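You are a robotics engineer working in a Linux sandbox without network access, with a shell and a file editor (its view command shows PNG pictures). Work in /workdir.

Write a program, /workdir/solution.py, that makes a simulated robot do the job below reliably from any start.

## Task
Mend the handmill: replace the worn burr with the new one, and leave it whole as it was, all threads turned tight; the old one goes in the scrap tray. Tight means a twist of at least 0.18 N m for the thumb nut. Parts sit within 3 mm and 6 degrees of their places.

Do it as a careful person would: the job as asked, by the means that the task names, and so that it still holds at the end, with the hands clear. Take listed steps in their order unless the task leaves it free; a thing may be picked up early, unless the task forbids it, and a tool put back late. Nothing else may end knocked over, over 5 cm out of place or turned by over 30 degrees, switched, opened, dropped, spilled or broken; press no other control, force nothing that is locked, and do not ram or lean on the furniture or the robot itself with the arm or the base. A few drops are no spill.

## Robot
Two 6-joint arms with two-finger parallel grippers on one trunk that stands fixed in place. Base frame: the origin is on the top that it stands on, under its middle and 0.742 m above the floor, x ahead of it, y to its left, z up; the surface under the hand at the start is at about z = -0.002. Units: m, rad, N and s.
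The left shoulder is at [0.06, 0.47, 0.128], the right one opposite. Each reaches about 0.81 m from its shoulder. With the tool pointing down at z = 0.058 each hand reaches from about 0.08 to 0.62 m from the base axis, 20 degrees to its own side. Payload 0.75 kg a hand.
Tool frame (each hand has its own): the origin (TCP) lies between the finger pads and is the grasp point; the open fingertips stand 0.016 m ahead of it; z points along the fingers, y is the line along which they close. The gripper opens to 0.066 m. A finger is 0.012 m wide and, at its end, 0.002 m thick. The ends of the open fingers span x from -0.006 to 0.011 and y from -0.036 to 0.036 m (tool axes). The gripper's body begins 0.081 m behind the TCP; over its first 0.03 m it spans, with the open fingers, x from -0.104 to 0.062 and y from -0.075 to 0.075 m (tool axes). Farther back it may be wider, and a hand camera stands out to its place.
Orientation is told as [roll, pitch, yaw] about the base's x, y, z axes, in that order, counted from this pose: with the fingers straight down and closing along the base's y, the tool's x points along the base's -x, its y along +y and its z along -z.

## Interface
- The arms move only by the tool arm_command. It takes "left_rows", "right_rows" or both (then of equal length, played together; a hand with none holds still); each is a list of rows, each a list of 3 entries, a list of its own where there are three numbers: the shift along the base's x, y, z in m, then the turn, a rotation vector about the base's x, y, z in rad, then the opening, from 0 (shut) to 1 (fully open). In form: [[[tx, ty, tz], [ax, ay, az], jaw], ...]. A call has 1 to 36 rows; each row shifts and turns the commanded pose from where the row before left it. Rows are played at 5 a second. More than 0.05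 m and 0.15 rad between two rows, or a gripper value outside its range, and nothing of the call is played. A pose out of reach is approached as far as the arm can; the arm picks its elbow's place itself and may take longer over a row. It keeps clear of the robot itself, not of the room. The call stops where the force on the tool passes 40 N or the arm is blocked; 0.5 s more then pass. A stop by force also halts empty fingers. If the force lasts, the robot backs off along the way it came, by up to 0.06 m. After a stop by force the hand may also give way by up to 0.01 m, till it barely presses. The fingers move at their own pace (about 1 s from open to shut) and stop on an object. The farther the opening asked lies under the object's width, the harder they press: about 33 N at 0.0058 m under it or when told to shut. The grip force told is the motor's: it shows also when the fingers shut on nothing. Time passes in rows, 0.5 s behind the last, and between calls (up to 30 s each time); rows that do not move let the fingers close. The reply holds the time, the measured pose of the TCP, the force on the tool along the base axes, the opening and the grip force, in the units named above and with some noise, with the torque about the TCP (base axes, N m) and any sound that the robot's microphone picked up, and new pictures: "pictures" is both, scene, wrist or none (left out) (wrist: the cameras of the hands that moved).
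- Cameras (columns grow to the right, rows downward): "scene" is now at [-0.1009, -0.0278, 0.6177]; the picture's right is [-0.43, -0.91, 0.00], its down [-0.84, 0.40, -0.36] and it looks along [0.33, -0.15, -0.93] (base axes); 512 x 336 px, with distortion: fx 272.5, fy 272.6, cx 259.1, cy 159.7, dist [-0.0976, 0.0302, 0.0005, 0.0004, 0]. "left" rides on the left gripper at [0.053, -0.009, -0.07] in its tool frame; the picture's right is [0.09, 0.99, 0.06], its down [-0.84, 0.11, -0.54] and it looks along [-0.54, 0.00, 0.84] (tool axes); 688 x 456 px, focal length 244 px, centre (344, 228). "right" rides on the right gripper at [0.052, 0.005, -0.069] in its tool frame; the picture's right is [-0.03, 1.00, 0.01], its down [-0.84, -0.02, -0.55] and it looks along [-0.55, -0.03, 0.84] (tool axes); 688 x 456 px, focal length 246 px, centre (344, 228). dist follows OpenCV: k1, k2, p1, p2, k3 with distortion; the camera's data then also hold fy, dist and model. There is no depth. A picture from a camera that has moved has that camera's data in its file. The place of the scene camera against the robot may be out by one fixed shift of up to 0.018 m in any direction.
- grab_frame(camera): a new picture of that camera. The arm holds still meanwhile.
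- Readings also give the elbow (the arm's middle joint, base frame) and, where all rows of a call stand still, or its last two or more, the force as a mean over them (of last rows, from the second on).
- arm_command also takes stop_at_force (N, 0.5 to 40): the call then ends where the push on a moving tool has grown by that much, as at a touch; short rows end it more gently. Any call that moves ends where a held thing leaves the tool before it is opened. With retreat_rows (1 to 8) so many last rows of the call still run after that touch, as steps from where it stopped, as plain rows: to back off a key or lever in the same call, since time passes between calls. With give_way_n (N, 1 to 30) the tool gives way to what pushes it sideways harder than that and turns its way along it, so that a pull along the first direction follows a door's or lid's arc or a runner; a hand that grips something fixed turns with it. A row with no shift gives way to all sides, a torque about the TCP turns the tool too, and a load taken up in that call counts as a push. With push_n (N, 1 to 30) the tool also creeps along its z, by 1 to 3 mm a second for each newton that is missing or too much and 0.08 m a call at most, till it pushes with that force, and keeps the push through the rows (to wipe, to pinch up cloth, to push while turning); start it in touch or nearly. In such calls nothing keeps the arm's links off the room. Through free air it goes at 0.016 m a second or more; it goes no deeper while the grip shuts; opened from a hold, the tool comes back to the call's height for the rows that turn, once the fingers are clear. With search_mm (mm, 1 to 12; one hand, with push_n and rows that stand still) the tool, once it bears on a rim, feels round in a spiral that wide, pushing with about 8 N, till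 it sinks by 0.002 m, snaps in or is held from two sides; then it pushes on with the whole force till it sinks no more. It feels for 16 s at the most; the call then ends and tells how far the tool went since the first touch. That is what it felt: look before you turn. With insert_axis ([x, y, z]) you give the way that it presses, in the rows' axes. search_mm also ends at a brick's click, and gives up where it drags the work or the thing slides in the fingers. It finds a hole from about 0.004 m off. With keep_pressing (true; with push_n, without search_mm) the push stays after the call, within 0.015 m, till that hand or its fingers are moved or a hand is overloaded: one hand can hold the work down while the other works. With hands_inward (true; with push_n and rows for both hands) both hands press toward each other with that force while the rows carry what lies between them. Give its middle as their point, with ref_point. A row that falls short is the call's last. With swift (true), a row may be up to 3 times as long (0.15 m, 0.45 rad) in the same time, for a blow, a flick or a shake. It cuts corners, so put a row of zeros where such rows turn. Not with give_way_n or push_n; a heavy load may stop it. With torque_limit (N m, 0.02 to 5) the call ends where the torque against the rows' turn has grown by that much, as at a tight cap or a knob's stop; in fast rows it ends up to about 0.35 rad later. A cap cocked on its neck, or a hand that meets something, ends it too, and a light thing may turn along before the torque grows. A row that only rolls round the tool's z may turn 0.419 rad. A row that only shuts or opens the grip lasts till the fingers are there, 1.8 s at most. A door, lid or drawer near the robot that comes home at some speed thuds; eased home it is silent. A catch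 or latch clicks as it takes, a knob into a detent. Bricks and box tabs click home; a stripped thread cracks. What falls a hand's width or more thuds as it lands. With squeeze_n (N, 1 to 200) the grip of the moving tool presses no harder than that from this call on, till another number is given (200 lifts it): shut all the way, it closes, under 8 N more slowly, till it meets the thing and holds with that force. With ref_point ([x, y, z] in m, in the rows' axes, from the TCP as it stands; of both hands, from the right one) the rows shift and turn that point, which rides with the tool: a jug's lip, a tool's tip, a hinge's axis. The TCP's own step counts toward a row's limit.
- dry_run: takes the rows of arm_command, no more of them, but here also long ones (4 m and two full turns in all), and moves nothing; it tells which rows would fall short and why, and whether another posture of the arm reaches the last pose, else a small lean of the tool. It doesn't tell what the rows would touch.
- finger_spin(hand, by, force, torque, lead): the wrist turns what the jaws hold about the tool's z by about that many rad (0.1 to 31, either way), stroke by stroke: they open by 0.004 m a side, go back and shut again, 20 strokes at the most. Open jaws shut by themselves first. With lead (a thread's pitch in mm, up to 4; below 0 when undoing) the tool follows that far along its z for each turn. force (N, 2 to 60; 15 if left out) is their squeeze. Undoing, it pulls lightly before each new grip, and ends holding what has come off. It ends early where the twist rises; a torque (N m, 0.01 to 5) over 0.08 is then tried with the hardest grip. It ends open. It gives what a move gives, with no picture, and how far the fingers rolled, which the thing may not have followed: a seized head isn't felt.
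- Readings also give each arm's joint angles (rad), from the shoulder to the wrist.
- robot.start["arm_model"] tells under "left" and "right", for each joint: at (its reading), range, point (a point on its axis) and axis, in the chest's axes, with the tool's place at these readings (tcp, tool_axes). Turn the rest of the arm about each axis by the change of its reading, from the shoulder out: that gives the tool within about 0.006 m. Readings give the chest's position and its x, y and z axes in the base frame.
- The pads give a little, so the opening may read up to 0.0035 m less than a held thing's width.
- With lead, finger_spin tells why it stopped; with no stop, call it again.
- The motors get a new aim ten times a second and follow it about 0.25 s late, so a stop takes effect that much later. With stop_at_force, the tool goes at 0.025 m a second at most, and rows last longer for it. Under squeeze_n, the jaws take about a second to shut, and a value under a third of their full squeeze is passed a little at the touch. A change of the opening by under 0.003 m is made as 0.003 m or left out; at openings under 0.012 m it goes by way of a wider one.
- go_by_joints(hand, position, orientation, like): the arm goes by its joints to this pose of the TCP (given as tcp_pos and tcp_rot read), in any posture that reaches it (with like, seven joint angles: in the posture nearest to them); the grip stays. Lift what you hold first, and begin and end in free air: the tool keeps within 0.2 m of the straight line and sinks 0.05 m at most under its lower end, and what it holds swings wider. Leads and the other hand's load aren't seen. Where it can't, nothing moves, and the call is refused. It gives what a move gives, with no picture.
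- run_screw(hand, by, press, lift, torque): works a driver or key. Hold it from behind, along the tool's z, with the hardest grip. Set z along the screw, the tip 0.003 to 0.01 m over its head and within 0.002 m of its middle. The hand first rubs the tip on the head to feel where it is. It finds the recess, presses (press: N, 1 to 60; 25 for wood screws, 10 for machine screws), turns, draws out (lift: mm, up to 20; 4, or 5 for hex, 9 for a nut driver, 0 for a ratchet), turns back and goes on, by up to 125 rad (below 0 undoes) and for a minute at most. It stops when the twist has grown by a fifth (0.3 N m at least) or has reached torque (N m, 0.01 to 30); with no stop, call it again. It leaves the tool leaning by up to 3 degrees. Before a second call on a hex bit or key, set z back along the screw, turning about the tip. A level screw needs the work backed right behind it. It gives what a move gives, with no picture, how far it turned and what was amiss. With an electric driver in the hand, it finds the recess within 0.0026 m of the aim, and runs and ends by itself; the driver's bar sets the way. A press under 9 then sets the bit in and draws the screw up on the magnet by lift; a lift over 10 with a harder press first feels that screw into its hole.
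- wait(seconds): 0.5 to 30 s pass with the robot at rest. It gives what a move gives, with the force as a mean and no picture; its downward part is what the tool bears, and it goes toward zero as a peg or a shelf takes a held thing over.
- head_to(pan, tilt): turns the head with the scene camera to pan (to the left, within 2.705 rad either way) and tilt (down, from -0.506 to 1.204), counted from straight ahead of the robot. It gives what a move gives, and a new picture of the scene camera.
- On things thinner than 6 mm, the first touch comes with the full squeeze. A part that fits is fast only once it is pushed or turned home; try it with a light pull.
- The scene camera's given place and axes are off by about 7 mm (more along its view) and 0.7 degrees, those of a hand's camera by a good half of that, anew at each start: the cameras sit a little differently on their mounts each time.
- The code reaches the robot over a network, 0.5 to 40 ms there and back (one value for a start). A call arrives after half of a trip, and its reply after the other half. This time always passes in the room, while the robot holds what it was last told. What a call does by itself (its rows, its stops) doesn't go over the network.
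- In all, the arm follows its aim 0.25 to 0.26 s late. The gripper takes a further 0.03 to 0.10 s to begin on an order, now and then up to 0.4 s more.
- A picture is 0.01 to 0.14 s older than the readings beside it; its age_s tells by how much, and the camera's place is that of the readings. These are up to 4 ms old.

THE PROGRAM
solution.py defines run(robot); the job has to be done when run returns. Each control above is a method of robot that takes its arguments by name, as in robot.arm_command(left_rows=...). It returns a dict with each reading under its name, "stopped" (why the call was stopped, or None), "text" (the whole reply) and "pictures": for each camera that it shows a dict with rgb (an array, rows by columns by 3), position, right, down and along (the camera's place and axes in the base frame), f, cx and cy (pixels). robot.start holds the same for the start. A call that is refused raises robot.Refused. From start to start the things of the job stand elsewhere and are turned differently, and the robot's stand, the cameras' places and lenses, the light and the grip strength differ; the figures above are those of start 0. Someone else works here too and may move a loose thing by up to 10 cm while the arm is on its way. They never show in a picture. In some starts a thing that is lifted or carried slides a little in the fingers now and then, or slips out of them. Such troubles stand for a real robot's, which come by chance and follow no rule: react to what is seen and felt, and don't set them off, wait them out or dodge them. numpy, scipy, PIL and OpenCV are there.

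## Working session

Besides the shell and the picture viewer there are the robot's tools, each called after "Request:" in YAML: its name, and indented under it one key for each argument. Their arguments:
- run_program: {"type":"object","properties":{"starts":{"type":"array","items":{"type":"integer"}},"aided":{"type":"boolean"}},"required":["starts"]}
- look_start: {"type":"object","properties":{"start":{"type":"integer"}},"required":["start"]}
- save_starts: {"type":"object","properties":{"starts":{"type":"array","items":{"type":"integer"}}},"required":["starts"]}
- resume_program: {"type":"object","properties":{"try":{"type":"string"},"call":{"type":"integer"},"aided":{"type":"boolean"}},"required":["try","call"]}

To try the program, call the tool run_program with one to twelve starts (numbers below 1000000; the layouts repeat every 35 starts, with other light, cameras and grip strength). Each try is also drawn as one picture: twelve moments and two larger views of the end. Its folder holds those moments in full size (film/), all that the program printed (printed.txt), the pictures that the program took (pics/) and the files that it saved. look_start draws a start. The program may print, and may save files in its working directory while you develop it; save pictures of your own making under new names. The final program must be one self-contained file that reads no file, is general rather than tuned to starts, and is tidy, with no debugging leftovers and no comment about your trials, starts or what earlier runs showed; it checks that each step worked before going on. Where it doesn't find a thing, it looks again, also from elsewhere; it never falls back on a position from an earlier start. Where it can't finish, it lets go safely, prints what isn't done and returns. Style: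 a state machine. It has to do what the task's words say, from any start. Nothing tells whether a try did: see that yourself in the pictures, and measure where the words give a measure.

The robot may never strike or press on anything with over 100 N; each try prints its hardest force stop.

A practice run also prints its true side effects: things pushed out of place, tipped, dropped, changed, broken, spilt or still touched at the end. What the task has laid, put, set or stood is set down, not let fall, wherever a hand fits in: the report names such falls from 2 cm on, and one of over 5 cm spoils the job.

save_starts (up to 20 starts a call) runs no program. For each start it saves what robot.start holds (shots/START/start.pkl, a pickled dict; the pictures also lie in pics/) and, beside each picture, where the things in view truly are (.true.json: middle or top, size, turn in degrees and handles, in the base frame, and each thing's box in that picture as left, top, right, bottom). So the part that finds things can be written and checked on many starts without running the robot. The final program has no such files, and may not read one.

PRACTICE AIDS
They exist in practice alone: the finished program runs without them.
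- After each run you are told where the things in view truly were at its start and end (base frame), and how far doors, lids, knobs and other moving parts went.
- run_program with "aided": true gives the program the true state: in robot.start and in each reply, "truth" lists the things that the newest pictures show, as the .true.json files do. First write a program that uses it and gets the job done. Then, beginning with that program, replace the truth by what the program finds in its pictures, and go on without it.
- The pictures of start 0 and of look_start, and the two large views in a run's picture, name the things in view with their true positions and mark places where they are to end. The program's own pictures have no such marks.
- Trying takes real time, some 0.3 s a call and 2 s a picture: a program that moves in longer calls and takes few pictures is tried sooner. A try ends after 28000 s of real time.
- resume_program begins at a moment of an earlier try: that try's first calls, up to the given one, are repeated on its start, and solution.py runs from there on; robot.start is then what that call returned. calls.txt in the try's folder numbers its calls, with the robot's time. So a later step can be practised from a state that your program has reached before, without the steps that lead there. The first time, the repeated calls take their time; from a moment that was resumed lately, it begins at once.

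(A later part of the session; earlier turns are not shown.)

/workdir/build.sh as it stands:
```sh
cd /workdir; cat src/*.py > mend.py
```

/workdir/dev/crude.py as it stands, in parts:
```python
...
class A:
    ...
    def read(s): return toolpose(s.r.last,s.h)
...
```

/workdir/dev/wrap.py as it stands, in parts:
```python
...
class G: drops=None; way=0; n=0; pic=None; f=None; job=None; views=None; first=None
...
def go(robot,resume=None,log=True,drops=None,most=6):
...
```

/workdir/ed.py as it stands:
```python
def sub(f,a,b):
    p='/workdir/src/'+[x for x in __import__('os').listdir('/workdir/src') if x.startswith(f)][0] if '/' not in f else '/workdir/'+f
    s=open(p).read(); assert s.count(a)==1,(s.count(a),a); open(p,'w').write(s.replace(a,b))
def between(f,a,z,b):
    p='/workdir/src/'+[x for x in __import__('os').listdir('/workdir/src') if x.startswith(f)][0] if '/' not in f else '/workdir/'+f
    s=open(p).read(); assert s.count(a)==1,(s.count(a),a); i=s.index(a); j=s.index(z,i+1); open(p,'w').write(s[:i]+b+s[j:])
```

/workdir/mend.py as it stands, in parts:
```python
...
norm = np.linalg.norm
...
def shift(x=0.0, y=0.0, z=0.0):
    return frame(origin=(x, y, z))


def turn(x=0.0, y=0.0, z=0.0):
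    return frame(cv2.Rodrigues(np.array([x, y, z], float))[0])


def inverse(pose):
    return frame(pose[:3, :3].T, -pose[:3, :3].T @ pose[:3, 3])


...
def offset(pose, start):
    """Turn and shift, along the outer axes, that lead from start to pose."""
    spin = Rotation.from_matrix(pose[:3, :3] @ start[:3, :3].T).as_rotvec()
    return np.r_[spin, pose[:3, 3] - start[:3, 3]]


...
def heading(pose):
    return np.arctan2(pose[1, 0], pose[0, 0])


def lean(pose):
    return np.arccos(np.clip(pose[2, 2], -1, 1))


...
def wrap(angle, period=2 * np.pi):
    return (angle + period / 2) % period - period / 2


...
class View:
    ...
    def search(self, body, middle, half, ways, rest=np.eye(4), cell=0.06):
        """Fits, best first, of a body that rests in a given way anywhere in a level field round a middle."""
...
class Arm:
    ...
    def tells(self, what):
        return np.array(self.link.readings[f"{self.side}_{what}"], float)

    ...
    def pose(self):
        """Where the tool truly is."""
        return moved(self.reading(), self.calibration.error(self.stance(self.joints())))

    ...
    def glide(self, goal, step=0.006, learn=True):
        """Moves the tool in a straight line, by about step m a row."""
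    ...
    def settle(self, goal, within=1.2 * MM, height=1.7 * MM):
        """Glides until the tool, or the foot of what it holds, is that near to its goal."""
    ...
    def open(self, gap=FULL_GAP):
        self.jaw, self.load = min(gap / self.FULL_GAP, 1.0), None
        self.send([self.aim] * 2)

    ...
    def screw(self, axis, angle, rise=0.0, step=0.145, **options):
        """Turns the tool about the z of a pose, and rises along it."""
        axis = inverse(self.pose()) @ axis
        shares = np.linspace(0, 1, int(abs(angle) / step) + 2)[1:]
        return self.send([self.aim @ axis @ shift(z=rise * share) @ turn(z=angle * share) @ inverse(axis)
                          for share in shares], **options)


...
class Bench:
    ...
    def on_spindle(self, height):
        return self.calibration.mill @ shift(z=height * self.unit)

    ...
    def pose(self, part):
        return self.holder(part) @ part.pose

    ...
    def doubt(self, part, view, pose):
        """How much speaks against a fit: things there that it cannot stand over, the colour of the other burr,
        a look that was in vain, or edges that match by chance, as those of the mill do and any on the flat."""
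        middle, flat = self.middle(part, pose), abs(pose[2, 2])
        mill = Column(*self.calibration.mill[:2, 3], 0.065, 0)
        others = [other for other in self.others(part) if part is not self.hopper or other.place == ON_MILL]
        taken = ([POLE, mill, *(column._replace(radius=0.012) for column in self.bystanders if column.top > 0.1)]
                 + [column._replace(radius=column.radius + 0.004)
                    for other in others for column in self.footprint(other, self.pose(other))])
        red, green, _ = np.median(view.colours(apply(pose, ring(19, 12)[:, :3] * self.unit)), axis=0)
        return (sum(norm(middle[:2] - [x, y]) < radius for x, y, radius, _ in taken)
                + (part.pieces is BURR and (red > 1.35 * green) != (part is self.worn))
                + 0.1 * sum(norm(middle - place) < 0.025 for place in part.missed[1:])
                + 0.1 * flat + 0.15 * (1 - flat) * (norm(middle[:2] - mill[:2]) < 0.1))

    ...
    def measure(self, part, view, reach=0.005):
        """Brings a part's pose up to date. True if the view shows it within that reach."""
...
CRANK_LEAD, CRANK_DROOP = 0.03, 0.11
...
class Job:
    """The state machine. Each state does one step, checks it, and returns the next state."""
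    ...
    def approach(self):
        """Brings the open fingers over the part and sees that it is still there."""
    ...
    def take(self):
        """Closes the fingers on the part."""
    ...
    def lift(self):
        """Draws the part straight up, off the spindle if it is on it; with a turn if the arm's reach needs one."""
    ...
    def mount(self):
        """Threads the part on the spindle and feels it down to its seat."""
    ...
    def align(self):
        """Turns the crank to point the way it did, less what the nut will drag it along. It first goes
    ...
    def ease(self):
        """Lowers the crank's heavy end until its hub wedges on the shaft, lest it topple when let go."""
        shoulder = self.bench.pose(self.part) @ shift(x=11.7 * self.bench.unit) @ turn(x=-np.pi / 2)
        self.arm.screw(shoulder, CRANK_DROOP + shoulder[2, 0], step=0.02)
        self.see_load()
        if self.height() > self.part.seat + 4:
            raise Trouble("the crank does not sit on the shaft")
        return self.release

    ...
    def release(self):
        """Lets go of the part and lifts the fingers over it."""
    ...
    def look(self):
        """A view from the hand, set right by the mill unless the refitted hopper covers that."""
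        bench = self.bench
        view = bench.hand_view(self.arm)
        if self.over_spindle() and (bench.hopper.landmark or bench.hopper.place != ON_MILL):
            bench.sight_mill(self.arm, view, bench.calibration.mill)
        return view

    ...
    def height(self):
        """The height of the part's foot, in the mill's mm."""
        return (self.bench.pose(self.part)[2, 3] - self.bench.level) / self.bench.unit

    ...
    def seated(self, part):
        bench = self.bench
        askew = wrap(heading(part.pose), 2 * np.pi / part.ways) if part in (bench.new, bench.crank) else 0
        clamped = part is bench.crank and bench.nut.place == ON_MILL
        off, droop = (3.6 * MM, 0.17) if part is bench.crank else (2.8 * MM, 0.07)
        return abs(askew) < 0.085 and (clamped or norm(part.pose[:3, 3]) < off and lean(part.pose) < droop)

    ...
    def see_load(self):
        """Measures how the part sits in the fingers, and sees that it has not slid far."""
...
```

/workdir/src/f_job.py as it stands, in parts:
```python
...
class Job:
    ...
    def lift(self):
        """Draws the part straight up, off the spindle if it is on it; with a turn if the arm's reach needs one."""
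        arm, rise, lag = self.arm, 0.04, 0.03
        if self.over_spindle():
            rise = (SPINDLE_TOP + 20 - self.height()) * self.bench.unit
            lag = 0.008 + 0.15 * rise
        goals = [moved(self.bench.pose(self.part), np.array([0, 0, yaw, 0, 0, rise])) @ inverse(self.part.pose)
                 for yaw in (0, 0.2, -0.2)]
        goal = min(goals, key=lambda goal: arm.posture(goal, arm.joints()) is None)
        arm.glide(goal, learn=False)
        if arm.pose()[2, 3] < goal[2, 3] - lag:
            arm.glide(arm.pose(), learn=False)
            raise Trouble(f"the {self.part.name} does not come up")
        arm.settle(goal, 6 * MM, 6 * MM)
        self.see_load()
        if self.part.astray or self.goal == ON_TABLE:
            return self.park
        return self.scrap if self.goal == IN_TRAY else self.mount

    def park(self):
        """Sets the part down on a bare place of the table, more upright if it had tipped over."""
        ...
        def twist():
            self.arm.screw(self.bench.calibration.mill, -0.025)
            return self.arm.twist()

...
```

```bash
cd /workdir; n=$(grep -n "MOUNT crank" runs/074_start774/trace.txt | head -1 | cut -d: -f1); tail -n +$n runs/074_start774/trace.txt | grep -v "slide\|settle" | cut -c1-165 | sed 's/ clock.*//' | head -95
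```

```text
431 MOUNT crank
439    crank in a hand q0.71 d [ 2.9  0.5 -3.7  0.1  0.1  0.1] [34.6 -0.1 11.2] r[-179.6  -11.6  179.7] ERR [-0.2 -1.  -0.6] yaw -0 tilt 1/1
442    push [ 0.5  0.9  3.   0.3  1.2 -0.3] F [ 0.2 -5.8 -0.9] h 170.8
446    crank in a hand q0.70 d [ 2.6 -3.1 -0.6  0.1  0.   0.2] [34.6  0.  11. ] r[-179.5  -11.7  179.7] ERR [ 0.2 -0.2  0.5] yaw 0 tilt 0/1
450    push [5.7 2.4 5.3 0.3 0.1 0.9] F [  1.7 -10.    1.3] h 162.1
450 ALIGN crank
451    screw False q6 -0.355 twist 0.08 gap 0.0128 [ 30.   -0.1 -10.3] [ 1.4 -9.5  0.9]
452    screw False q6 -0.301 twist -0.04 gap 0.0128 [ 29.6   0.1 -10.2] [ 2.8 -7.4 -0.1]
452 EASE crank
453    screw False q6 -0.289 twist -0.07 gap 0.0128 [30.5  0.5  1.4] [-1.7  7.7 -3. ]
454    crank in a hand q0.76 d [-4.5  1.2 -1.7  0.   0.  -0.1] [34.6  0.  11.1] r[-179.5  -11.5  179.8] ERR [-0.3 -0.8  0.3] yaw -0 tilt 5/5
454 RECOVER crank
454 LIFT crank
455    push [ 3.9  1.2 -3.9 -1.1  4.2  2.3] F [-2.1 11.1 -5. ] h 205.4
457    crank in a hand q0.71 d [-1.5 -0.9 -0.9  0.  -0.  -0.2] [34.6  0.1 11.2] r[-179.5  -11.4  179.8] ERR [-0.9 -0.2  0. ] yaw -0 tilt 4/5
457 MOUNT crank
462    crank in a hand q0.66 d [-0.7  0.1  0.2  0.  -0.1 -0.1] [34.5  0.1 11.3] r[-179.5  -11.4  179.8] ERR [-0.6  0.2  0.3] yaw 0 tilt 0/0
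465    push [ 1.8  2.1  3.1  0.2 -0.9  2.9] F [ 2.1 -9.2  1.7] h 173.9
468    crank in a hand q0.68 d [-0.1 -1.  -0.2  0.   0.   0. ] [34.5  0.1 11.3] r[-179.4  -11.4  179.8] ERR [-0.7 -0.   0.1] yaw 0 tilt 0/1
471    push [ 3.5 -0.9 -0.8  0.3 -0.3  0.6] F [ 1.8 -9.3  2.6] h 161.7
471 ALIGN crank
472    screw False q6 -0.354 twist 0.09 gap 0.0128 [ 29.9   0.3 -10.2] [ 0.2 -5.3  0.1]
473    screw False q6 -0.299 twist -0.06 gap 0.0128 [ 30.1  -0.5 -10.4] [ 0.5 -1.6 -2.7]
473 EASE crank
474    screw False q6 -0.270 twist -0.03 gap 0.0128 [31.9 -0.6 -2. ] [-2.   7.7 -3.9]
475    crank in a hand q0.78 d [-6.5  1.6 -0.1 -0.  -0.1 -0.2] [34.5  0.1 11.5] r[-179.5  -11.   179.9] ERR [-0.7 -0.8  0.4] yaw -0 tilt 5/5
475 RECOVER crank
475 LIFT crank
476    push [ 2.8  1.3 -0.8 -1.   3.7 -0.5] F [-1.3 10.1 -5.3] h 202.6
478    crank in a hand q0.73 d [-3.1  0.6 -0.   0.  -0.  -0.2] [34.5  0.1 11.6] r[-179.5  -10.8  179.9] ERR [-0.6 -0.2  0.1] yaw -0 tilt 5/5
478 MOUNT crank
483    crank in a hand q0.67 d [-0.2 -0.5 -0.5  0.  -0.1 -0.1] [34.4  0.1 11.8] r[-179.5  -10.8  179.9] ERR [-0.5 -0.4 -0.4] yaw 0 tilt 0/0
487    push [-10.2   1.2   1.7   0.2  -0.8   3.6] F [ 1.1 -9.   2.8] h 174.2
491    crank in a hand q0.66 d [ 2.3 -1.3  0.   0.   0.1  0.2] [34.4  0.1 11.5] r[-179.4  -10.9  179.9] ERR [-0.4 -0.5  0.7] yaw 0 tilt 0/0
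494    push [ 3.3  1.6  1.   0.1 -0.9  0. ] F [ 0.3 -6.8  4.3] h 161.1
494 ALIGN crank
495    screw False q6 -0.339 twist 0.07 gap 0.0128 [ 30.4  -0.5 -10.9] [-0.6  2.7 -2. ]
496    screw False q6 -0.305 twist -0.07 gap 0.0128 [ 30.7  -0.1 -10.8] [ 1.1 -2.8 -0.5]
497    screw False q6 -0.283 twist -0.11 gap 0.0128 [ 30.   -0.8 -10.9] [-0.6  4.1 -3.5]
497 EASE crank
498    screw False q6 -0.267 twist -0.05 gap 0.0128 [32.  -0.8 -4.6] [-1.   9.5 -5. ]
499    crank in a hand q0.75 d [39.3 -7.6  0.3 -0.   0.1  1.3] [34.4  0.1 10.2] r[-179.1  -13.2  179.8] ERR [-0.5  0.1  0.1] yaw -0 tilt 8/8
499 RECOVER crank
499 LIFT crank
500    push [ 0.9  2.6 -3.9 -1.1  2.6 -2.7] F [-2.  10.7 -4.7] h 200.4
502    crank in a hand q0.75 d [-1.4  0.4 -0.2 -0.   0.  -0.1] [34.4  0.1 10.3] r[-179.1  -13.1  179.8] ERR [-0.7  0.4  0.3] yaw -0 tilt 8/8
502 PARK crank
507    crank in a hand q0.77 d [ 0.5  7.7  1.2 -0.1 -0.1 -0.2] [34.3  0.  10.5] r[-179.6  -13.1  179.8] ERR [ 1.  -2.   0.4] yaw 0 tilt 1/1
510    push [-2.9  0.8  2.2 -0.1 -0.2 -1.3] F [-0.8 -0.8  1.9] h 3.5
511    push [-2.4  3.8  3.5 -0.6 -0.6 -1.4] F [-0.4  0.8  2. ] h 0.9
512    push [-7.9  2.   4.2 -0.2 -1.7  0.7] F [-1.2  2.6 12.1] h 0.5
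513    push [-5.3  4.1  3.2 -0.6 -1.2  0.2] F [ 0.2 -1.   0.4] h 0.5
513 RELEASE crank
514    push [-4.5  3.   2.5 -0.2 -0.9  0.6] F [0.2 0.9 0. ] h 0.9
516    push [ 3.6  3.9 -3.  -1.4  1.4 -0.7] F [-0.7 -1.  -3.2] h 0.9
516 SEEK crank
516    face left 0.112 0.178
519    cand crank [(0.71, array([118.6, 220.9,  -2.7]), 0), (0.28, array([184.5, 189.5,  -4.4]), 0)] ([0.116, 0.182, 0.02], 0)
519 APPROACH crank
522    crank on the table q0.82 d [-4.4  1.8 -0.1 -0.3 -0.1 -0. ] [118.4 220.8  -2.8] r[  0.   -0.3 -99.4] ERR [ 0.1 -1.5  0.5] yaw -0 tilt 0/0
522 TAKE crank
525    crank on the table q0.73 d [ 1.4 -0.1  0.4 -0.  -0.4 -0.5] [118.3 220.3  -3.2] r[  0.   -0.3 -99.4] ERR [ 0.1 -1.9  0. ] yaw -0 tilt 0/0
528    push [ 2.9  2.7 -2.8  0.8 -0.5 -0.3] F [-0.8  0.   2.7] h 0.5
529    push [ 2.6  0.8 -2.3  1.2 -0.8  2. ] F [0.1 2.3 8.6] h 0.5
530    push [ 1.6  1.  -2.3  1.1 -0.8  4.4] F [-0.5  8.6 24.8] h 0.5
531    push [ 0.6 -2.2  0.4  0.2  0.1  0.1] F [-1.2  2.8  2.8] h 0.5
532    shut 0.013 32.9
532 LIFT crank
533    push [ 5.5 -2.7 -1.4  0.2  3.2  0.2] F [ 0.8  1.  -3.8] h 39.6
535    crank in a hand q0.79 d [-2.3  3.  -3.7  0.2  0.1  0.1] [31.1  0.  11.5] r[179.9 -10.7 179.8] ERR [ 0.4 -1.1  0.8] yaw -1 tilt 0/0
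535 MOUNT crank
545    crank in a hand q0.67 d [ 0.2 -6.5 -5.8  0.1  0.   0. ] [31.1  0.1 11.5] r[-179.8  -10.7 -179.9] ERR [-0.3 -0.4  0.2] yaw -1 tilt 1/1
551    push [-2.2  5.4  6.1  0.9 -0.1  1.4] F [ 1.3 -9.5  2.2] h 172.3
555    crank in a hand q0.69 d [ 1.8 -4.9 -0.7  0.1  0.1  0.1] [31.2  0.2 11.4] r[-179.5  -10.8 -179.9] ERR [-0.4 -1.  -0.3] yaw 0 tilt 0/0
558    push [ 1.7  2.2  5.8  0.7 -0.7  1.8] F [ 2.1 -6.9  1.7] h 162.8
558 ALIGN crank
559    screw False q6 -0.345 twist 0.06 gap 0.0128 [ 27.1  -0.3 -10.3] [ 0.7 -1.  -0.5]
560    screw False q6 -0.301 twist -0.07 gap 0.0128 [ 27.9  -0.1 -10.5] [ 2.6 -7.7  2.6]
561    screw False q6 -0.279 twist -0.05 gap 0.0128 [ 26.7   0.  -10.4] [ 0.1  3.2 -2.8]
561 EASE crank
562    screw False q6 -0.263 twist -0.07 gap 0.0128 [28.7  0.1 -2.5] [-0.5  7.1 -3.9]
563    crank in a hand q0.80 d [ 7.5 -2.  -1.8  0.   0.1  0.5] [31.2  0.3 10.9] r[-179.5  -11.3 -179.8] ERR [-0.2 -0.9  0.1] yaw -0 tilt 5/6
563 RECOVER crank
563 LIFT crank
564    push [ 6.5 -1.  -2.6  0.1  2.3  0. ] F [-1.4  9.7 -5.4] h 203.2
566    crank in a hand q0.75 d [65.8 -3.7 -1.9  0.  -0.2  1.1] [30.9  0.3  9.9] r[-179.6  -15.  -179.6] ERR [-0.6 -0.3  0.2] yaw -1 tilt 9/9
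566 MOUNT crank
572    crank in a hand q0.68 d [-1.   2.4 -0.9 -0.  -0.1 -0.1] [30.9  0.3 10. ] r[-179.7  -15.  -179.6] ERR [ 0. -1.  0.] yaw 0 tilt 0/0
574    push [ 3.3  1.1  1.4 -0.2 -0.   1.1] F [ 0.9 -9.2  1.5] h 172.2
577    crank in a hand q0.69 d [ 0.8 -0.  -0.2  0.   0.   0. ] [30.9  0.3 10. ] r[-179.7  -15.  -179.6] ERR [-0.5 -1.3 -0.2] yaw 0 tilt 0/1
580    push [-5.1  0.1  3.7 -0.2 -0.2  2.9] F [ 1.8 -6.8  1.3] h 163.7
581 ALIGN crank
582    screw False q6 -0.346 twist 0.10 gap 0.0128 [ 25.    0.2 -12.8] [-0.7  2.8  1.1]
583    screw False q6 -0.364 twist 0.07 gap 0.0128 [ 24.3  -0.2 -12.7] [-1.   5.8  1.5]
584    screw False q6 -0.308 twist -0.09 gap 0.0128 [ 24.8  -0.7 -12.9] [-0.1  1.8  9.3]
```

```bash
cd /workdir; n=$(grep -n "MOUNT thumb" runs/074_start774/trace.txt | head -1 | cut -d: -f1); tail -n +$n runs/074_start774/trace.txt | grep -v "slide\|settle\| mill l" | cut -c1-165 | sed 's/ clock.*//' | head -48; grep -E " EASE crank" runs/06[0-9]*/trace.txt runs/07*/trace.txt | cut -c1-50; cat > solution.py <<'E'
import sys; sys.path.insert(0,'/workdir/dev')
import wrap, mend
from mend import *
def trial(s):
    b,arm,p=s.bench,s.arm,s.part
    for variant in 'gstgst':
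        shoulder=b.pose(p)@shift(x=11.7*b.unit); start=arm.pose(); h0=s.height(); hs=[]
        goal=lambda k: shoulder@turn(y=k*(CRANK_DROOP+shoulder[2,0]))@inverse(shoulder)@start
        n=wrap.G.n
        if variant=='g': arm.glide(goal(1),learn=False)
        if variant=='s': arm.settle(goal(1))
        if variant=='t':
            for k in (.33,.67,1): arm.glide(goal(k)); hs.append(round(float(s.height()),1))
        s.see_load()
        print(variant,wrap.G.n-n-1,f'{h0:.1f}',hs,f'{s.height():.1f} lean {lean(b.pose(p)):.3f} yaw {heading(inverse(b.calibration.mill)@b.pose(p)):.3f}',arm.tells('ft_force'),offset(arm.pose(),goal(1))*1e3)
        s.lift(); s.mount(); s.align()
mend.Job.trial=trial
def run(robot):
    import glob,re
    for f in sorted(glob.glob('/workdir/runs/0[5-7]*/trace.txt')):
        m=re.search(r'(\d+) EASE crank clock %s '%robot.start['clock'],open(f).read())
        if m: return wrap.go(robot,resume=(f.split('/')[3],int(m[1]),'trial'))
E
```

```text
602 MOUNT thumb nut
607    thumb nut in a hand q0.69 d [-3.4  2.1 -0.8  0.1  0.1 -0.1] [ 1.5  0.1 19.8] r[-179.4   -0.5  134.9] ERR [-0.4  0.6 -0.3] yaw 8 tilt 0/1
611    push [-15.   -3.9   1.4  -0.3  -0.8   7.7] F [ 0.3 -8.8  7.5] h 183.5
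611 START_THREAD thumb nut
612    screw False q6 -1.719 twist 0.08 gap 0.0281 [ 0.6  0.2 20. ] [-1.7  7.  -2.5]
613    push [-7.5 19.  -7.8 -2.1 -1.9  1. ] F [-2.2  9.2 -5.1] h 194.8
613 RECOVER thumb nut
613 LIFT thumb nut
614    push [-11.3  18.9  -5.5  -3.4  -1.9   0.4] F [-2.2  9.3 -4.9] h 203.4
617    thumb nut in a hand q0.75 d [  8.6 -87.9   6.1  -0.9  -0.    0.1] [ 0.6  0.1 19.8] r[-175.9   -4.2  134.5] ERR [-0.8 -0.7 -0.6] yaw -3 tilt 3/3
617 MOUNT thumb nut
617 RECOVER thumb nut
617 LIFT thumb nut
618    push [-2.  -0.   0.1  0.4 -0.6 -3.5] F [ 0.6 -5.2  1.5] h 199.6
620    thumb nut in a hand q0.79 d [ 2.8 -2.7  1.8  0.1  0.1  0. ] [ 0.7  0.1 19.7] r[-175.9   -4.4  134.4] ERR [-0.3 -0.3 -1. ] yaw -3 tilt 4/3
620 MOUNT thumb nut
620 RECOVER thumb nut
620 LIFT thumb nut
621    push [ 7.9  0.1 -0.3 -0.6  2.3 -0.4] F [-1.2  5.1 -4.5] h 202.6
623    thumb nut in a hand q0.79 d [ 2.4 -6.3  1.7  0.3  0.1  0.3] [ 1.   0.  19.5] r[-175.7   -4.8  134.3] ERR [ 0.1 -0.3 -1.1] yaw -3 tilt 4/3
623 PARK thumb nut
627    thumb nut in a hand q0.80 d [-3.2 -8.5  2.1  0.3 -0.2 -0.2] [ 0.7  0.1 19.7] r[-175.9   -4.3  134.2] ERR [-0.5 -2.4  0.1] yaw -2 tilt 1/1
633    push [-3.6  2.6 -2.1 -0.3 -1.9  0.4] F [-0.4 -0.3  1.1] h 5.3
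634    push [-3.7  2.5 -1.1 -0.6 -1.7  0.3] F [ 1.1 -1.   1.7] h 2.8
635    push [-6.5  2.7 -1.4 -0.6 -1.8  0.7] F [ 0.  -0.6  0.7] h 0.7
636    push [-6.5  2.6  2.6 -0.5 -1.8  2.3] F [-0.2  0.2 10.1] h -0.2
637    push [-6.5  2.6  2.6 -0.4 -2.1  4.8] F [-2.1  3.2 10.8] h -0.2
638    push [-9.4  1.2  3.5 -0.4 -2.3  7.1] F [-0.8  5.4 17.9] h -0.4
639    push [ 5.7  1.2  0.4 -0.1  0.9  0.1] F [-0.3  0.3 -1.7] h -0.3
639 RELEASE thumb nut
640    push [ 2.7 -3.  -0.5  0.4  0.5  0.1] F [-0.1  2.1 -0.5] h -0.1
642    push [ 5.9  1.1  6.5  0.6  0.8 -1.6] F [ 0.9 -0.6 -3.1] h -0.1
642 SEEK thumb nut
649    lodged 0.45 [121.9 -46.5 149.9] 1 ([0.125, 0.122, 0.005], 0)
649    face left 0.12 0.119
651    cand thumb nut [(0.52, array([120.2, 119.8,  -2.7]), 0)] ([0.125, 0.122, 0.005], 0)
651    cand thumb nut [(0.51, array([120.1, 125.1,   4.5]), 92), (0.46, array([120. , 104.7,   0.8]), 82)] ([0.125, 0.122, 0.005], 0)
651    cand thumb nut [(0.51, array([120.1, 125.1,   4.5]), 92), (0.46, array([120. , 104.7,   0.8]), 82)] ([0.125, 0.122, 0.005], 0)
653    face right 0.282 -0.423
656    cand thumb nut [(0.21, array([ 406.4, -570.9,   -2.3]), 0)] ([0.125, 0.122, 0.005], 0)
656    cand thumb nut [(0.51, array([ 243.1, -449.4,   12.7]), 85), (0.5, array([ 251.1, -450.3,   11.7]), 83)] ([0.125, 0.122, 0.005], 0)
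656    cand thumb nut [(0.34, array([ 195.7, -346.1,    6.3]), 87), (0.34, array([ 207.2, -345.3,   10.1]), 86)] ([0.125, 0.122, 0.005], 0)
657    face left 0.119 0.124
659    cand thumb nut [(0.58, array([120.2, 119.7,  -3.2]), 0), (0.22, array([117. ,  40.7,  -3.9]), 0)] ([0.125, 0.122, 0.005], 0)
659    cand thumb nut [(0.52, array([117.3, 106.5,   3.6]), 86), (0.52, array([117.7, 105.7,   2.5]), 86)] ([0.125, 0.122, 0.005], 0)
659    cand thumb nut [(0.52, array([117.7, 105.7,   2.5]), 86), (0.5, array([117.7, 105.3,   1.8]), 86)] ([0.125, 0.122, 0.005], 0)
659    face left 0.427 0.146
663    cand thumb nut [] ([0.125, 0.122, 0.005], 0)
runs/060_start761/trace.txt:402 EASE crank clock 6
runs/060_start766/trace.txt:430 EASE crank clock 7
runs/061_start761/trace.txt:78 EASE crank clock 76
runs/062_start766/trace.txt:222 EASE crank clock 7
runs/062_start766/trace.txt:244 EASE crank clock 7
runs/069_start793/trace.txt:436 EASE crank clock 7
runs/069_start798/trace.txt:460 EASE crank clock 8
runs/069_start803/trace.txt:421 EASE crank clock 7
runs/070_start803/trace.txt:122 EASE crank clock 8
runs/071_start798/trace.txt:374 EASE crank clock 9
runs/074_start774/trace.txt:452 EASE crank clock 7
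runs/074_start774/trace.txt:473 EASE crank clock 7
runs/074_start774/trace.txt:497 EASE crank clock 8
runs/074_start774/trace.txt:561 EASE crank clock 8
runs/074_start774/trace.txt:584 EASE crank clock 9
```

Request:
resume_program:
  try: "074_start774"
  call: 452
  aided: true

```text
start 774: the program crashed; ended at 768 s after 0 calls; force stops 0; side effects: quern crank is still touched; picture: runs/075_start774/film.png
truly, at the start (base frame, m): new burr middle [0.236, -0.143, 0.003], turned -72.0 degrees; runner with its shaft middle [0.15, -0.031, 0.132], turned -96.0 degrees; brass hopper middle [0.15, -0.031, 0.112], turned -96.0 degrees; crank middle [0.146, -0.073, 0.184], turned -96.0 degrees; thumb nut middle [0.15, -0.031, 0.185], turned -26.0 degrees; scrap tray top [0.243, -0.382, 0.001], turned 81.0 degrees; sealed herb jar middle [0.463, -0.328, 0.074], turned -103.0 degrees; sealed herb jar middle [0.466, -0.458, 0.074], turned -111.0 degrees; scrap tray middle [0.243, -0.382, 0.008], turned 81.0 degrees; leaflet middle [0.426, 0.259, 0.124], turned -94.0 degrees; sealed herb jar middle [0.437, -0.582, 0.074], turned -81.0 degrees
truly, at the end (base frame, m): runner with its shaft middle [0.15, -0.03, 0.132], turned -95.0 degrees; brass hopper middle [0.15, -0.031, 0.112], turned -97.0 degrees; crank middle [0.147, -0.071, 0.186], turned -95.0 degrees; thumb nut middle [0.187, 0.194, 0.005], turned -17.0 degrees; worn burr middle [0.244, -0.383, 0.007], turned -118.0 degrees; scrap tray top [0.243, -0.382, 0.001], turned 81.0 degrees; scrap tray middle [0.243, -0.382, 0.008], turned 81.0 degrees; sealed herb jar middle [0.463, -0.328, 0.074], turned -103.0 degrees; sealed herb jar middle [0.466, -0.458, 0.074], turned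 -111.0 degrees; sealed herb jar middle [0.437, -0.582, 0.074], turned -81.0 degrees; leaflet middle [0.426, 0.259, 0.124], turned -94.0 degrees
Traceback (most recent call last):
  File "solution.py", line 22, in run
    if m: return wrap.go(robot,resume=(f.split('/')[3],int(m[1]),'trial'))
                 ^^^^^^^
AttributeError: 'function' object has no attribute 'go'
```

```bash
cd /workdir && sed -i 's/^import wrap, mend/import wrap as W, mend/; s/wrap\.G/W.G/g; s/wrap\.go/W.go/' solution.py
```

```text
(no output)
```

Request:
resume_program:
  try: "074_start774"
  call: 452
  aided: true

```text
start 774: the program ran to its end; ended at 955 s after 168 calls; force stops 0; side effects: quern crank is still touched; picture: runs/076_start774/film.png
truly, at the start (base frame, m): new burr middle [0.236, -0.143, 0.003], turned -72.0 degrees; runner with its shaft middle [0.15, -0.031, 0.132], turned -96.0 degrees; brass hopper middle [0.15, -0.031, 0.112], turned -96.0 degrees; crank middle [0.146, -0.073, 0.184], turned -96.0 degrees; thumb nut middle [0.15, -0.031, 0.185], turned -26.0 degrees; scrap tray top [0.243, -0.382, 0.001], turned 81.0 degrees; sealed herb jar middle [0.463, -0.328, 0.074], turned -103.0 degrees; sealed herb jar middle [0.466, -0.458, 0.074], turned -111.0 degrees; scrap tray middle [0.243, -0.382, 0.008], turned 81.0 degrees; leaflet middle [0.426, 0.259, 0.124], turned -94.0 degrees; sealed herb jar middle [0.437, -0.582, 0.074], turned -81.0 degrees
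truly, at the end (base frame, m): runner with its shaft middle [0.15, -0.03, 0.132], turned -95.0 degrees; brass hopper middle [0.15, -0.031, 0.112], turned -97.0 degrees; crank middle [0.146, -0.072, 0.185], turned -94.0 degrees; thumb nut middle [0.187, 0.194, 0.005], turned -17.0 degrees; worn burr middle [0.244, -0.383, 0.007], turned -118.0 degrees; scrap tray top [0.243, -0.382, 0.001], turned 81.0 degrees; scrap tray middle [0.243, -0.382, 0.008], turned 81.0 degrees; sealed herb jar middle [0.463, -0.328, 0.074], turned -103.0 degrees; sealed herb jar middle [0.466, -0.458, 0.074], turned -111.0 degrees; sealed herb jar middle [0.437, -0.582, 0.074], turned -81.0 degrees; leaflet middle [0.426, 0.259, 0.124], turned -94.0 degrees
g 1 162.1 [] 167.9 lean 0.082 yaw 0.015 [-0.2  5.2 -2.9] [-21.7  -1.7  -4.1  -0.5   1.    5.5]
s 6 161.2 [] 166.1 lean 0.114 yaw 0.036 [-0.6 -2.2 -3.3] [ 3.4 -0.4  1.2  0.4  0.  -1.6]
t 3 161.4 [161.6, 162.5, 162.9] 163.1 lean 0.112 yaw 0.038 [-0.8  9.9 -2.2] [-0.9  1.4  1.2  0.4  1.2  0.2]
g 1 159.7 [] 166.2 lean 0.194 yaw 0.028 [-0.5  7.5 -3.2] [-6.6  0.5  2.2 -0.1  0.2  2.1]
s 7 160.4 [] 164.9 lean 0.151 yaw 0.021 [-0.6  6.5  8.9] [0.5 0.1 0.1 0.5 0.5 1.7]
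t 3 159.7 [160.4, 161.7, 162.6] 162.8 lean 0.109 yaw 0.021 [-1.7  9.7 -0.5] [-2.8 -5.   2.8  0.2  0.3  1.7]
```

```bash
cd /workdir && python3 - <<'E'
import sys; sys.path.insert(0,'/workdir')
from ed import *
sub('f','''        shoulder = self.bench.pose(self.part) @ shift(x=11.7 * self.bench.unit) @ turn(x=-np.pi / 2)
        self.arm.screw(shoulder, CRANK_DROOP + shoulder[2, 0], step=0.02)
''','''        shoulder = self.bench.pose(self.part) @ shift(x=11.7 * self.bench.unit)
        tool = inverse(shoulder) @ self.arm.pose()
        for droop in np.linspace(0, CRANK_DROOP + shoulder[2, 0], 5)[1:]:
            self.arm.glide(shoulder @ turn(y=droop) @ tool)
''')
sub('e','''        """How much speaks against a fit: things there that it cannot stand over, the colour of the other burr,
        a look that was in vain, or edges that match by chance, as those of the mill do and any on the flat."""
        middle, flat = self.middle(part, pose), abs(pose[2, 2])
''','''        """How much speaks against a fit: things there that it cannot stand over, the colour of the other burr,
        a look that was in vain, or edges that match by chance, as those of the mill do and any on the flat.
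        It speaks for a fit that the part was set down just so."""
        middle, flat = self.middle(part, pose), abs(pose[2, 2])
        missed = [norm(middle - place) < 0.025 for place in part.missed]
        as_left = norm(middle - self.middle(part)) < 0.012 and abs(lean(pose) - lean(self.pose(part))) < 0.4
''')
sub('e','''                + 0.1 * sum(norm(middle - place) < 0.025 for place in part.missed[1:])
''','''                + 0.1 * sum(missed[1:]) - 0.1 * (as_left and not any(missed))
''')
E
sh build.sh; cat > solution.py <<'E'
import sys; sys.path.insert(0,'/workdir/dev')
import wrap as W, mend
from mend import *
def trial(s):
    b,arm,p=s.bench,s.arm,s.part
    for k in range(4):
        h0=s.height()
        try:
            s.ease(); h1=s.height(); l1=lean(b.pose(p)); s.release(); b.measure(p,s.look(),0.008)
            print(f'{h0:.1f} {h1:.1f} {l1:.3f} ->',p.pose[:3,3]*1e3,f'{lean(p.pose):.3f} {heading(p.pose):.3f}',s.seated(p))
            if k==3: return
            s.approach(); s.take()
        except Trouble as t: print(t)
        s.lift(); s.mount(); s.align()
mend.Job.trial=trial
def run(robot):
    import glob,re
    for f in sorted(glob.glob('/workdir/runs/0[5-7]*/trace.txt')):
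        m=re.search(r'(\d+) EASE crank clock %s '%robot.start['clock'],open(f).read())
        if m: return W.go(robot,resume=(f.split('/')[3],int(m[1]),'trial'))
E
```

```text
(no output)
```

Request:
resume_program:
  try: "074_start774"
  call: 452
  aided: true

```text
start 774: the program ran to its end; ended at 919 s after 136 calls; force stops 0; side effects: quern crank is still touched; picture: runs/077_start774/film.png
truly, at the start (base frame, m): new burr middle [0.236, -0.143, 0.003], turned -72.0 degrees; runner with its shaft middle [0.15, -0.031, 0.132], turned -96.0 degrees; brass hopper middle [0.15, -0.031, 0.112], turned -96.0 degrees; crank middle [0.146, -0.073, 0.184], turned -96.0 degrees; thumb nut middle [0.15, -0.031, 0.185], turned -26.0 degrees; scrap tray top [0.243, -0.382, 0.001], turned 81.0 degrees; sealed herb jar middle [0.463, -0.328, 0.074], turned -103.0 degrees; sealed herb jar middle [0.466, -0.458, 0.074], turned -111.0 degrees; scrap tray middle [0.243, -0.382, 0.008], turned 81.0 degrees; leaflet middle [0.426, 0.259, 0.124], turned -94.0 degrees; sealed herb jar middle [0.437, -0.582, 0.074], turned -81.0 degrees
truly, at the end (base frame, m): runner with its shaft middle [0.15, -0.031, 0.132], turned -94.0 degrees; brass hopper middle [0.15, -0.031, 0.112], turned -97.0 degrees; crank middle [0.148, -0.072, 0.186], turned -94.0 degrees; thumb nut middle [0.187, 0.194, 0.005], turned -17.0 degrees; worn burr middle [0.244, -0.383, 0.007], turned -118.0 degrees; scrap tray top [0.243, -0.382, 0.001], turned 81.0 degrees; scrap tray middle [0.243, -0.382, 0.008], turned 81.0 degrees; sealed herb jar middle [0.463, -0.328, 0.074], turned -103.0 degrees; sealed herb jar middle [0.466, -0.458, 0.074], turned -111.0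 degrees; sealed herb jar middle [0.437, -0.582, 0.074], turned -81.0 degrees; leaflet middle [0.426, 0.259, 0.124], turned -94.0 degrees
162.1 163.0 0.106 -> [-1.4 -0.8  1.6] 0.113 0.017 True
the crank does not sit on the shaft
the crank does not sit on the shaft
the crank has slid in the fingers
```

Request:
resume_program:
  try: "060_start766"
  call: 430
  aided: true

```text
start 766: the program ran to its end; ended at 860 s after 113 calls; force stops 0; side effects: the hand isn't clear of quern runner; picture: runs/078_start766/film.png
truly, at the start (base frame, m): new burr middle [0.211, -0.099, -0.003], turned -126.0 degrees; runner with its shaft middle [0.175, 0.076, 0.117], turned -95.0 degrees; brass hopper middle [0.175, 0.076, 0.099], turned -95.0 degrees; crank middle [0.172, 0.038, 0.168], turned -95.0 degrees; thumb nut middle [0.175, 0.076, 0.166], turned -95.0 degrees; scrap tray top [0.206, -0.319, -0.005], turned 135.0 degrees; leaflet middle [0.433, 0.334, 0.122], turned -85.0 degrees; sealed herb jar middle [0.487, -0.206, 0.067], turned -96.0 degrees; sealed herb jar middle [0.521, -0.326, 0.067], turned -90.0 degrees; scrap tray middle [0.206, -0.319, 0.002], turned 135.0 degrees; sealed herb jar middle [0.455, -0.457, 0.067], turned -74.0 degrees
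truly, at the end (base frame, m): runner with its shaft middle [0.176, 0.077, 0.117], turned -93.0 degrees; brass hopper middle [0.176, 0.076, 0.099], turned -89.0 degrees; crank middle [0.174, 0.037, 0.165], turned -93.0 degrees; thumb nut middle [0.21, 0.235, -0.002], turned -161.0 degrees; worn burr middle [0.212, -0.31, 0.001], turned 16.0 degrees; scrap tray top [0.206, -0.314, -0.005], turned 136.0 degrees; scrap tray middle [0.206, -0.314, 0.002], turned 136.0 degrees; sealed herb jar middle [0.455, -0.457, 0.067], turned -74.0 degrees; leaflet middle [0.433, 0.334, 0.122], turned -85.0 degrees; sealed herb jar middle [0.487, -0.206, 0.067], turned -96.0 degrees; sealed herb jar middle [0.521, -0.326, 0.067], turned -90.0 degrees
161.3 163.0 0.117 -> [-1.3 -0.6  1.5] 0.113 0.030 True
161.5 163.3 0.113 -> [-1.1 -0.5  1.2] 0.106 0.024 True
the crank has slid in the fingers
161.6 163.3 0.113 -> [173.6  78.7 145.9] 0.095 -1.624 False
```

Request:
resume_program:
  try: "069_start798"
  call: 460
  aided: true

```text
start 798: the program ran to its end; ended at 965 s after 121 calls; force stops 0; side effects: none; picture: runs/079_start798/film.png
truly, at the start (base frame, m): new burr middle [-0.003, -0.319, 0.006], turned 125.0 degrees; runner with its shaft middle [0.127, 0.067, 0.14], turned -94.0 degrees; brass hopper middle [0.127, 0.067, 0.119], turned -94.0 degrees; crank middle [0.123, 0.024, 0.198], turned -94.0 degrees; thumb nut middle [0.127, 0.067, 0.195], turned -94.0 degrees; scrap tray top [0.186, -0.096, 0.003], turned 177.0 degrees; sealed herb jar middle [0.417, -0.481, 0.075], turned -113.0 degrees; leaflet middle [0.358, 0.31, 0.141], turned -99.0 degrees; sealed herb jar middle [0.431, -0.324, 0.075], turned -67.0 degrees; sealed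 herb jar middle [0.465, -0.196, 0.075], turned -105.0 degrees; sealed herb jar middle [0.665, -0.428, 0.075], turned 87.0 degrees
truly, at the end (base frame, m): runner with its shaft middle [0.126, 0.066, 0.14], turned -93.0 degrees; brass hopper middle [0.128, 0.066, 0.119], turned -95.0 degrees; crank middle [0.124, 0.022, 0.194], turned -93.0 degrees; thumb nut middle [0.072, 0.191, 0.007], turned 167.0 degrees; worn burr middle [0.187, -0.093, 0.01], turned -105.0 degrees; scrap tray top [0.186, -0.096, 0.003], turned 177.0 degrees; scrap tray middle [0.186, -0.096, 0.01], turned 177.0 degrees; sealed herb jar middle [0.431, -0.324, 0.075], turned -67.0 degrees; sealed herb jar middle [0.417, -0.481, 0.075], turned -113.0 degrees; leaflet middle [0.358, 0.31, 0.141], turned -99.0 degrees; sealed herb jar middle [0.465, -0.196, 0.075], turned -105.0 degrees
160.8 163.2 0.114 -> [-0.3 -0.2  1.7] 0.107 0.019 True
160.7 163.2 0.115 -> [-0.4  0.3  2. ] 0.109 0.029 True
161.7 165.1 0.158 -> [-0.7  0.8  4.1] 0.154 0.019 False
160.8 163.4 0.113 -> [-0.6 -0.6  1.9] 0.109 0.022 True
```

```bash
cd /workdir && for r in 077_start774 078_start766 079_start798; do echo $r; awk '/ALIGN crank/{print p2; print p1; f=1} /RELEASE|LIFT/{f=0} f{print} {p2=p1;p1=$0}' runs/$r/trace.txt | grep -v "settle\| mill l\|in a hand" | sed 's/ clock.*//; s/twist.*gap//' | cut -c1-100; done
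```

```text
077_start774
40    push [-12.9  -1.   -0.4   0.1  -1.8   6.7] F [ 0.7 -2.   5.4] h 167.2
41 ALIGN crank
42    screw False q6 -0.368  0.0128 [ 23.9  -0.2 -19.1] [-1.3  6.4 -2.1]
43    screw False q6 -0.324  0.013 [ 24.   -0.1 -19.1] [-0.9  3.5  1.8]
44    screw False q6 -0.300  0.013 [ 23.9  -0.1 -19.4] [-0.5  0.8  4.3]
44 EASE crank
49    slide crank [ -2.7 228.4  -3.2   2.1   0.   -2.6]
73    push [-4.4  0.   1.9  0.1  0.2  2.5] F [0.6 0.5 1.2] h 163.3
74 ALIGN crank
75    screw False q6 -0.406  0.0128 [ 21.    0.2 -21.3] [-0.4  2.8  2.9]
76    screw False q6 -0.434  0.0128 [ 21.    0.1 -21.3] [-1.1  3.6  3.6]
77    screw False q6 -0.361  0.0128 [ 21.    0.  -21.5] [0.2 0.9 9.2]
77 EASE crank
82    slide crank [ -3.  245.4  -2.6   4.1  -0.   -6.3]
105    push [-7.4  1.4 -0.  -0.5 -0.5  1.1] F [ 0.5 -1.3  1.8] h 161.8
105 ALIGN crank
106    screw False q6 -0.429  0.0128 [ 21.9   1.  -24.8] [-0.9  3.8  0.1]
107    screw False q6 -0.371  0.0128 [ 21.6  -0.4 -25. ] [-0.7  1.4 -1.2]
108    screw False q6 -0.349  0.0128 [ 22.2  -0.4 -25.4] [-0.7 -0.3  1.7]
108 EASE crank
113    slide crank [  5.2 308.4   1.3   4.    0.1  -8.5]
131    push [-2.1  0.7  0.8 -0.1  0.7  3.7] F [ 0.6 -1.8  1.9] h 164.5
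132 ALIGN crank
133    screw False q6 -0.450  0.0128 [ 19.3   0.3 -27.3] [-1.   2.4  3.3]
134    screw False q6 -0.468  0.0128 [ 19.3   0.2 -27.5] [-0.2  5.1  3.6]
135    screw False q6 -0.400  0.0128 [ 20.   -0.  -27.7] [-1.3  2.3  7.9]
136    screw False q6 -0.383  0.0128 [ 20.1   0.1 -27.8] [-0.1  1.4  7.4]
136 END cpu 9 wall 221
078_start766
38    push [-0.9  0.7 -1.8 -0.5  0.6  1.1] F [ 0.4 -0.9  2.3] h 162.1
38 ALIGN crank
39    screw False q6 -0.489  0.012 [ 21.7   0.4 -14.8] [-0.2 -0.2  3.2]
40    screw False q6 -0.440  0.012 [ 22.2   0.3 -14.7] [-0.1  0.1  7.2]
40 EASE crank
45    slide crank [ -7.4 111.1   1.2   0.9   0.1  -1.3]
76    push [-1.6  0.3 -0.1  0.2 -0.5  1.3] F [-0.3 -0.7  2. ] h 162.3
76 ALIGN crank
77    screw False q6 -0.486  0.012 [ 23.7   0.4 -15.5] [-2.   1.8  1.5]
78    screw False q6 -0.439  0.012 [ 23.7   0.3 -15.6] [-0.8  0.8  6.3]
79    screw False q6 -0.423  0.012 [ 23.6   0.3 -15.6] [-0.1 -0.7  5.9]
79 EASE crank
84    slide crank [-57.8 139.6  27.3   1.    0.2 -10.1]
101    push [ 5.3  2.4  5.1  0.2 -0.2  1.1] F [-0.6 -0.4  2.7] h 162.3
101 ALIGN crank
102    screw False q6 -0.568  0.0114 [ 21.8  -1.8 -24.3] [-0.1  0.3  1.8]
103    screw False q6 -0.528  0.0114 [ 22.4  -1.9 -24.5] [ 1.8 -0.2  7.8]
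104    screw False q6 -0.507  0.0114 [ 22.3  -1.9 -24.6] [ 0.9 -0.5  6.1]
104 EASE crank
109    slide crank [-67.2  -8.2  31.3  -0.2   1.1  -0.2]
079_start798
33    push [-8.5  1.6 -1.8 -0.  -1.3  2.8] F [-0.2  0.1  1.3] h 163.4
34 ALIGN crank
35    screw False q6 -0.265  0.0138 [ 26.3  -0.  -19.1] [-1.3  5.2  4.9]
36    screw False q6 -0.283  0.0138 [ 26.4   0.  -18.9] [-0.5  2.7  3. ]
37    screw False q6 -0.229  0.0138 [ 26.3  -0.  -18.9] [-1.5  1.5  9.1]
38    screw False q6 -0.214  0.0138 [ 26.3   0.2 -18.8] [-0.9  1.7  8.6]
38 EASE crank
43    slide crank [ -7.9 105.1   3.9   2.1   0.2  -0.9]
71    push [ 0.1  0.9  1.8 -0.3 -1.   1.5] F [0.3 1.9 1.2] h 162.4
71 ALIGN crank
72    screw False q6 -0.276  0.0138 [ 27.   -0.  -16.4] [-1.   0.4  1.6]
73    screw False q6 -0.222  0.0138 [ 26.9  -0.2 -16.7] [-0.9  0.3  0.1]
73 EASE crank
78    slide crank [ -8.6 146.2   4.8   2.8   0.2  -0.2]
110    push [-4.1 -1.6  6.1  0.3 -0.6  0.8] F [-0.5 -1.9  1.4] h 161.6
110 ALIGN crank
111    screw False q6 -0.302  0.0138 [ 24.5   0.9 -20.4] [-0.2  4.2  1.5]
112    screw False q6 -0.235  0.0138 [ 24.8   0.6 -20.5] [ 0.1 -0.1  4.7]
112 EASE crank
117    slide crank [-10.7 144.2   6.4   2.1   0.2  -1.8]
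```

```bash
cd /workdir && python3 - <<'E'
import sys; sys.path.insert(0,'/workdir')
from ed import *
sub('f','''        shoulder = self.bench.pose(self.part) @ shift(x=11.7 * self.bench.unit)
        tool = inverse(shoulder) @ self.arm.pose()
        for droop in np.linspace(0, CRANK_DROOP + shoulder[2, 0], 5)[1:]:
            self.arm.glide(shoulder @ turn(y=droop) @ tool)
''','''        self.see_load()
        shoulder = self.bench.pose(self.part) @ shift(x=11.7 * self.bench.unit)
        tool, gap = inverse(shoulder) @ self.arm.pose(), (shoulder - self.bench.on_spindle(self.part.seat))[2, 3]
        for share in 0.25, 0.5, 0.75, 1:
            self.arm.glide(shift(z=-share * gap) @ shoulder @ turn(y=share * (CRANK_DROOP + shoulder[2, 0])) @ tool)
''')
E
sh build.sh; cat > /tmp/e.sh <<'E'
for r in "$@"; do echo $r; grep -v "settle\| mill l" runs/$r/trace.txt | awk '/slide/{s=$0} /ALIGN crank/{print s} / EASE crank/{f=1} /RELEASE|LIFT/{f=0} f{print}' | sed 's/ clock.*//; s/twist.*gap//; s/q0.*ERR//' | cut -c1-100; done
E
sed -i 's/range(4)/range(5)/; s/k==3/k==4/' solution.py
```

```text
(no output)
```

Request:
resume_program:
  try: "074_start774"
  call: 452
  aided: true

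```text
start 774: the program ran to its end; ended at 974 s after 192 calls; force stops 0; side effects: none; picture: runs/080_start774/film.png
truly, at the start (base frame, m): new burr middle [0.236, -0.143, 0.003], turned -72.0 degrees; runner with its shaft middle [0.15, -0.031, 0.132], turned -96.0 degrees; brass hopper middle [0.15, -0.031, 0.112], turned -96.0 degrees; crank middle [0.146, -0.073, 0.184], turned -96.0 degrees; thumb nut middle [0.15, -0.031, 0.185], turned -26.0 degrees; scrap tray top [0.243, -0.382, 0.001], turned 81.0 degrees; sealed herb jar middle [0.463, -0.328, 0.074], turned -103.0 degrees; sealed herb jar middle [0.466, -0.458, 0.074], turned -111.0 degrees; scrap tray middle [0.243, -0.382, 0.008], turned 81.0 degrees; leaflet middle [0.426, 0.259, 0.124], turned -94.0 degrees; sealed herb jar middle [0.437, -0.582, 0.074], turned -81.0 degrees
truly, at the end (base frame, m): runner with its shaft middle [0.151, -0.031, 0.132], turned -94.0 degrees; brass hopper middle [0.15, -0.031, 0.112], turned -97.0 degrees; crank middle [0.148, -0.074, 0.183], turned -94.0 degrees; thumb nut middle [0.187, 0.194, 0.005], turned -17.0 degrees; worn burr middle [0.244, -0.383, 0.007], turned -118.0 degrees; scrap tray top [0.243, -0.382, 0.001], turned 81.0 degrees; scrap tray middle [0.243, -0.382, 0.008], turned 81.0 degrees; sealed herb jar middle [0.463, -0.328, 0.074], turned -103.0 degrees; sealed herb jar middle [0.466, -0.458, 0.074], turned -111.0 degrees; sealed herb jar middle [0.437, -0.582, 0.074], turned -81.0 degrees; leaflet middle [0.426, 0.259, 0.124], turned -94.0 degrees
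162.1 163.0 0.099 -> [-1.7 -0.6  1.2] 0.108 0.018 True
163.7 163.2 0.107 -> [-1.4  0.   1.4] 0.109 0.031 True
161.3 163.3 0.115 -> [-1.2 -0.6  1.4] 0.110 0.036 True
161.0 163.9 0.119 -> [0.  0.6 2.2] 0.127 0.024 True
161.3 163.0 0.107 -> [-0.5  1.1  2. ] 0.120 0.026 True
```

```bash
cd /workdir && sh /tmp/e.sh $(ls runs | tail -1)
```

```text
080_start774
0 EASE crank
1    crank in a hand  [-0.9 -0.5  0.3] yaw -0 tilt 0/0
1    slide crank [-9.1  7.1 -3.   4.3  0.1  3.2]
6    crank in a hand  [-0.2  0.1 -0.1] yaw -0 tilt 6/6
6    slide crank [-9.4  0.3 -0.3  4.3  0.2  3.2]
36    slide crank [ -0.9 106.4  11.2   1.9   0.    0.9]
48 EASE crank
49    crank in a hand  [-0.5 -1.1  0.3] yaw -0 tilt 0/1
49    slide crank [ -2.6 122.6   7.5   2.    0.1   0.7]
54    crank in a hand  [-0.2 -0.5 -0.1] yaw -1 tilt 6/6
54    slide crank [ -5.6 122.4   7.1   2.1   0.1   0.6]
85    slide crank [ 2.3 99.1 -0.6  0.2 -0.  -0.5]
90 EASE crank
91    crank in a hand  [-0.8 -0.3  0.5] yaw -0 tilt 1/1
91    slide crank [ -0.  112.2  -0.2   0.4   0.   -0.7]
96    crank in a hand  [-0.7 -1.2  0.6] yaw 0 tilt 7/7
96    slide crank [ -5.4 114.7  -0.5   0.4   0.1  -0.8]
129    slide crank [  5.7 101.1   1.    0.9  -0.   -0. ]
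139 EASE crank
140    crank in a hand  [-0.  -0.2  0.5] yaw -1 tilt 0/1
140    slide crank [  5.8 116.5  -0.    1.2  -0.   -0.3]
145    crank in a hand  [-0.2 -0.8  0.1] yaw -1 tilt 7/7
145    slide crank [ -1.5 118.3  -1.9   1.2   0.1  -0.3]
177    slide crank [ -5.1 192.2   2.7   2.2   0.    0.1]
182 EASE crank
183    crank in a hand  [-0.2 -0.9 -0.4] yaw 0 tilt 0/0
183    slide crank [ -4.6 195.    2.4   2.3   0.   -0.1]
188    crank in a hand  [-0.6 -0.5  0.6] yaw -1 tilt 6/7
188    slide crank [-10.7 194.4   2.    2.4   0.1  -0.2]
```

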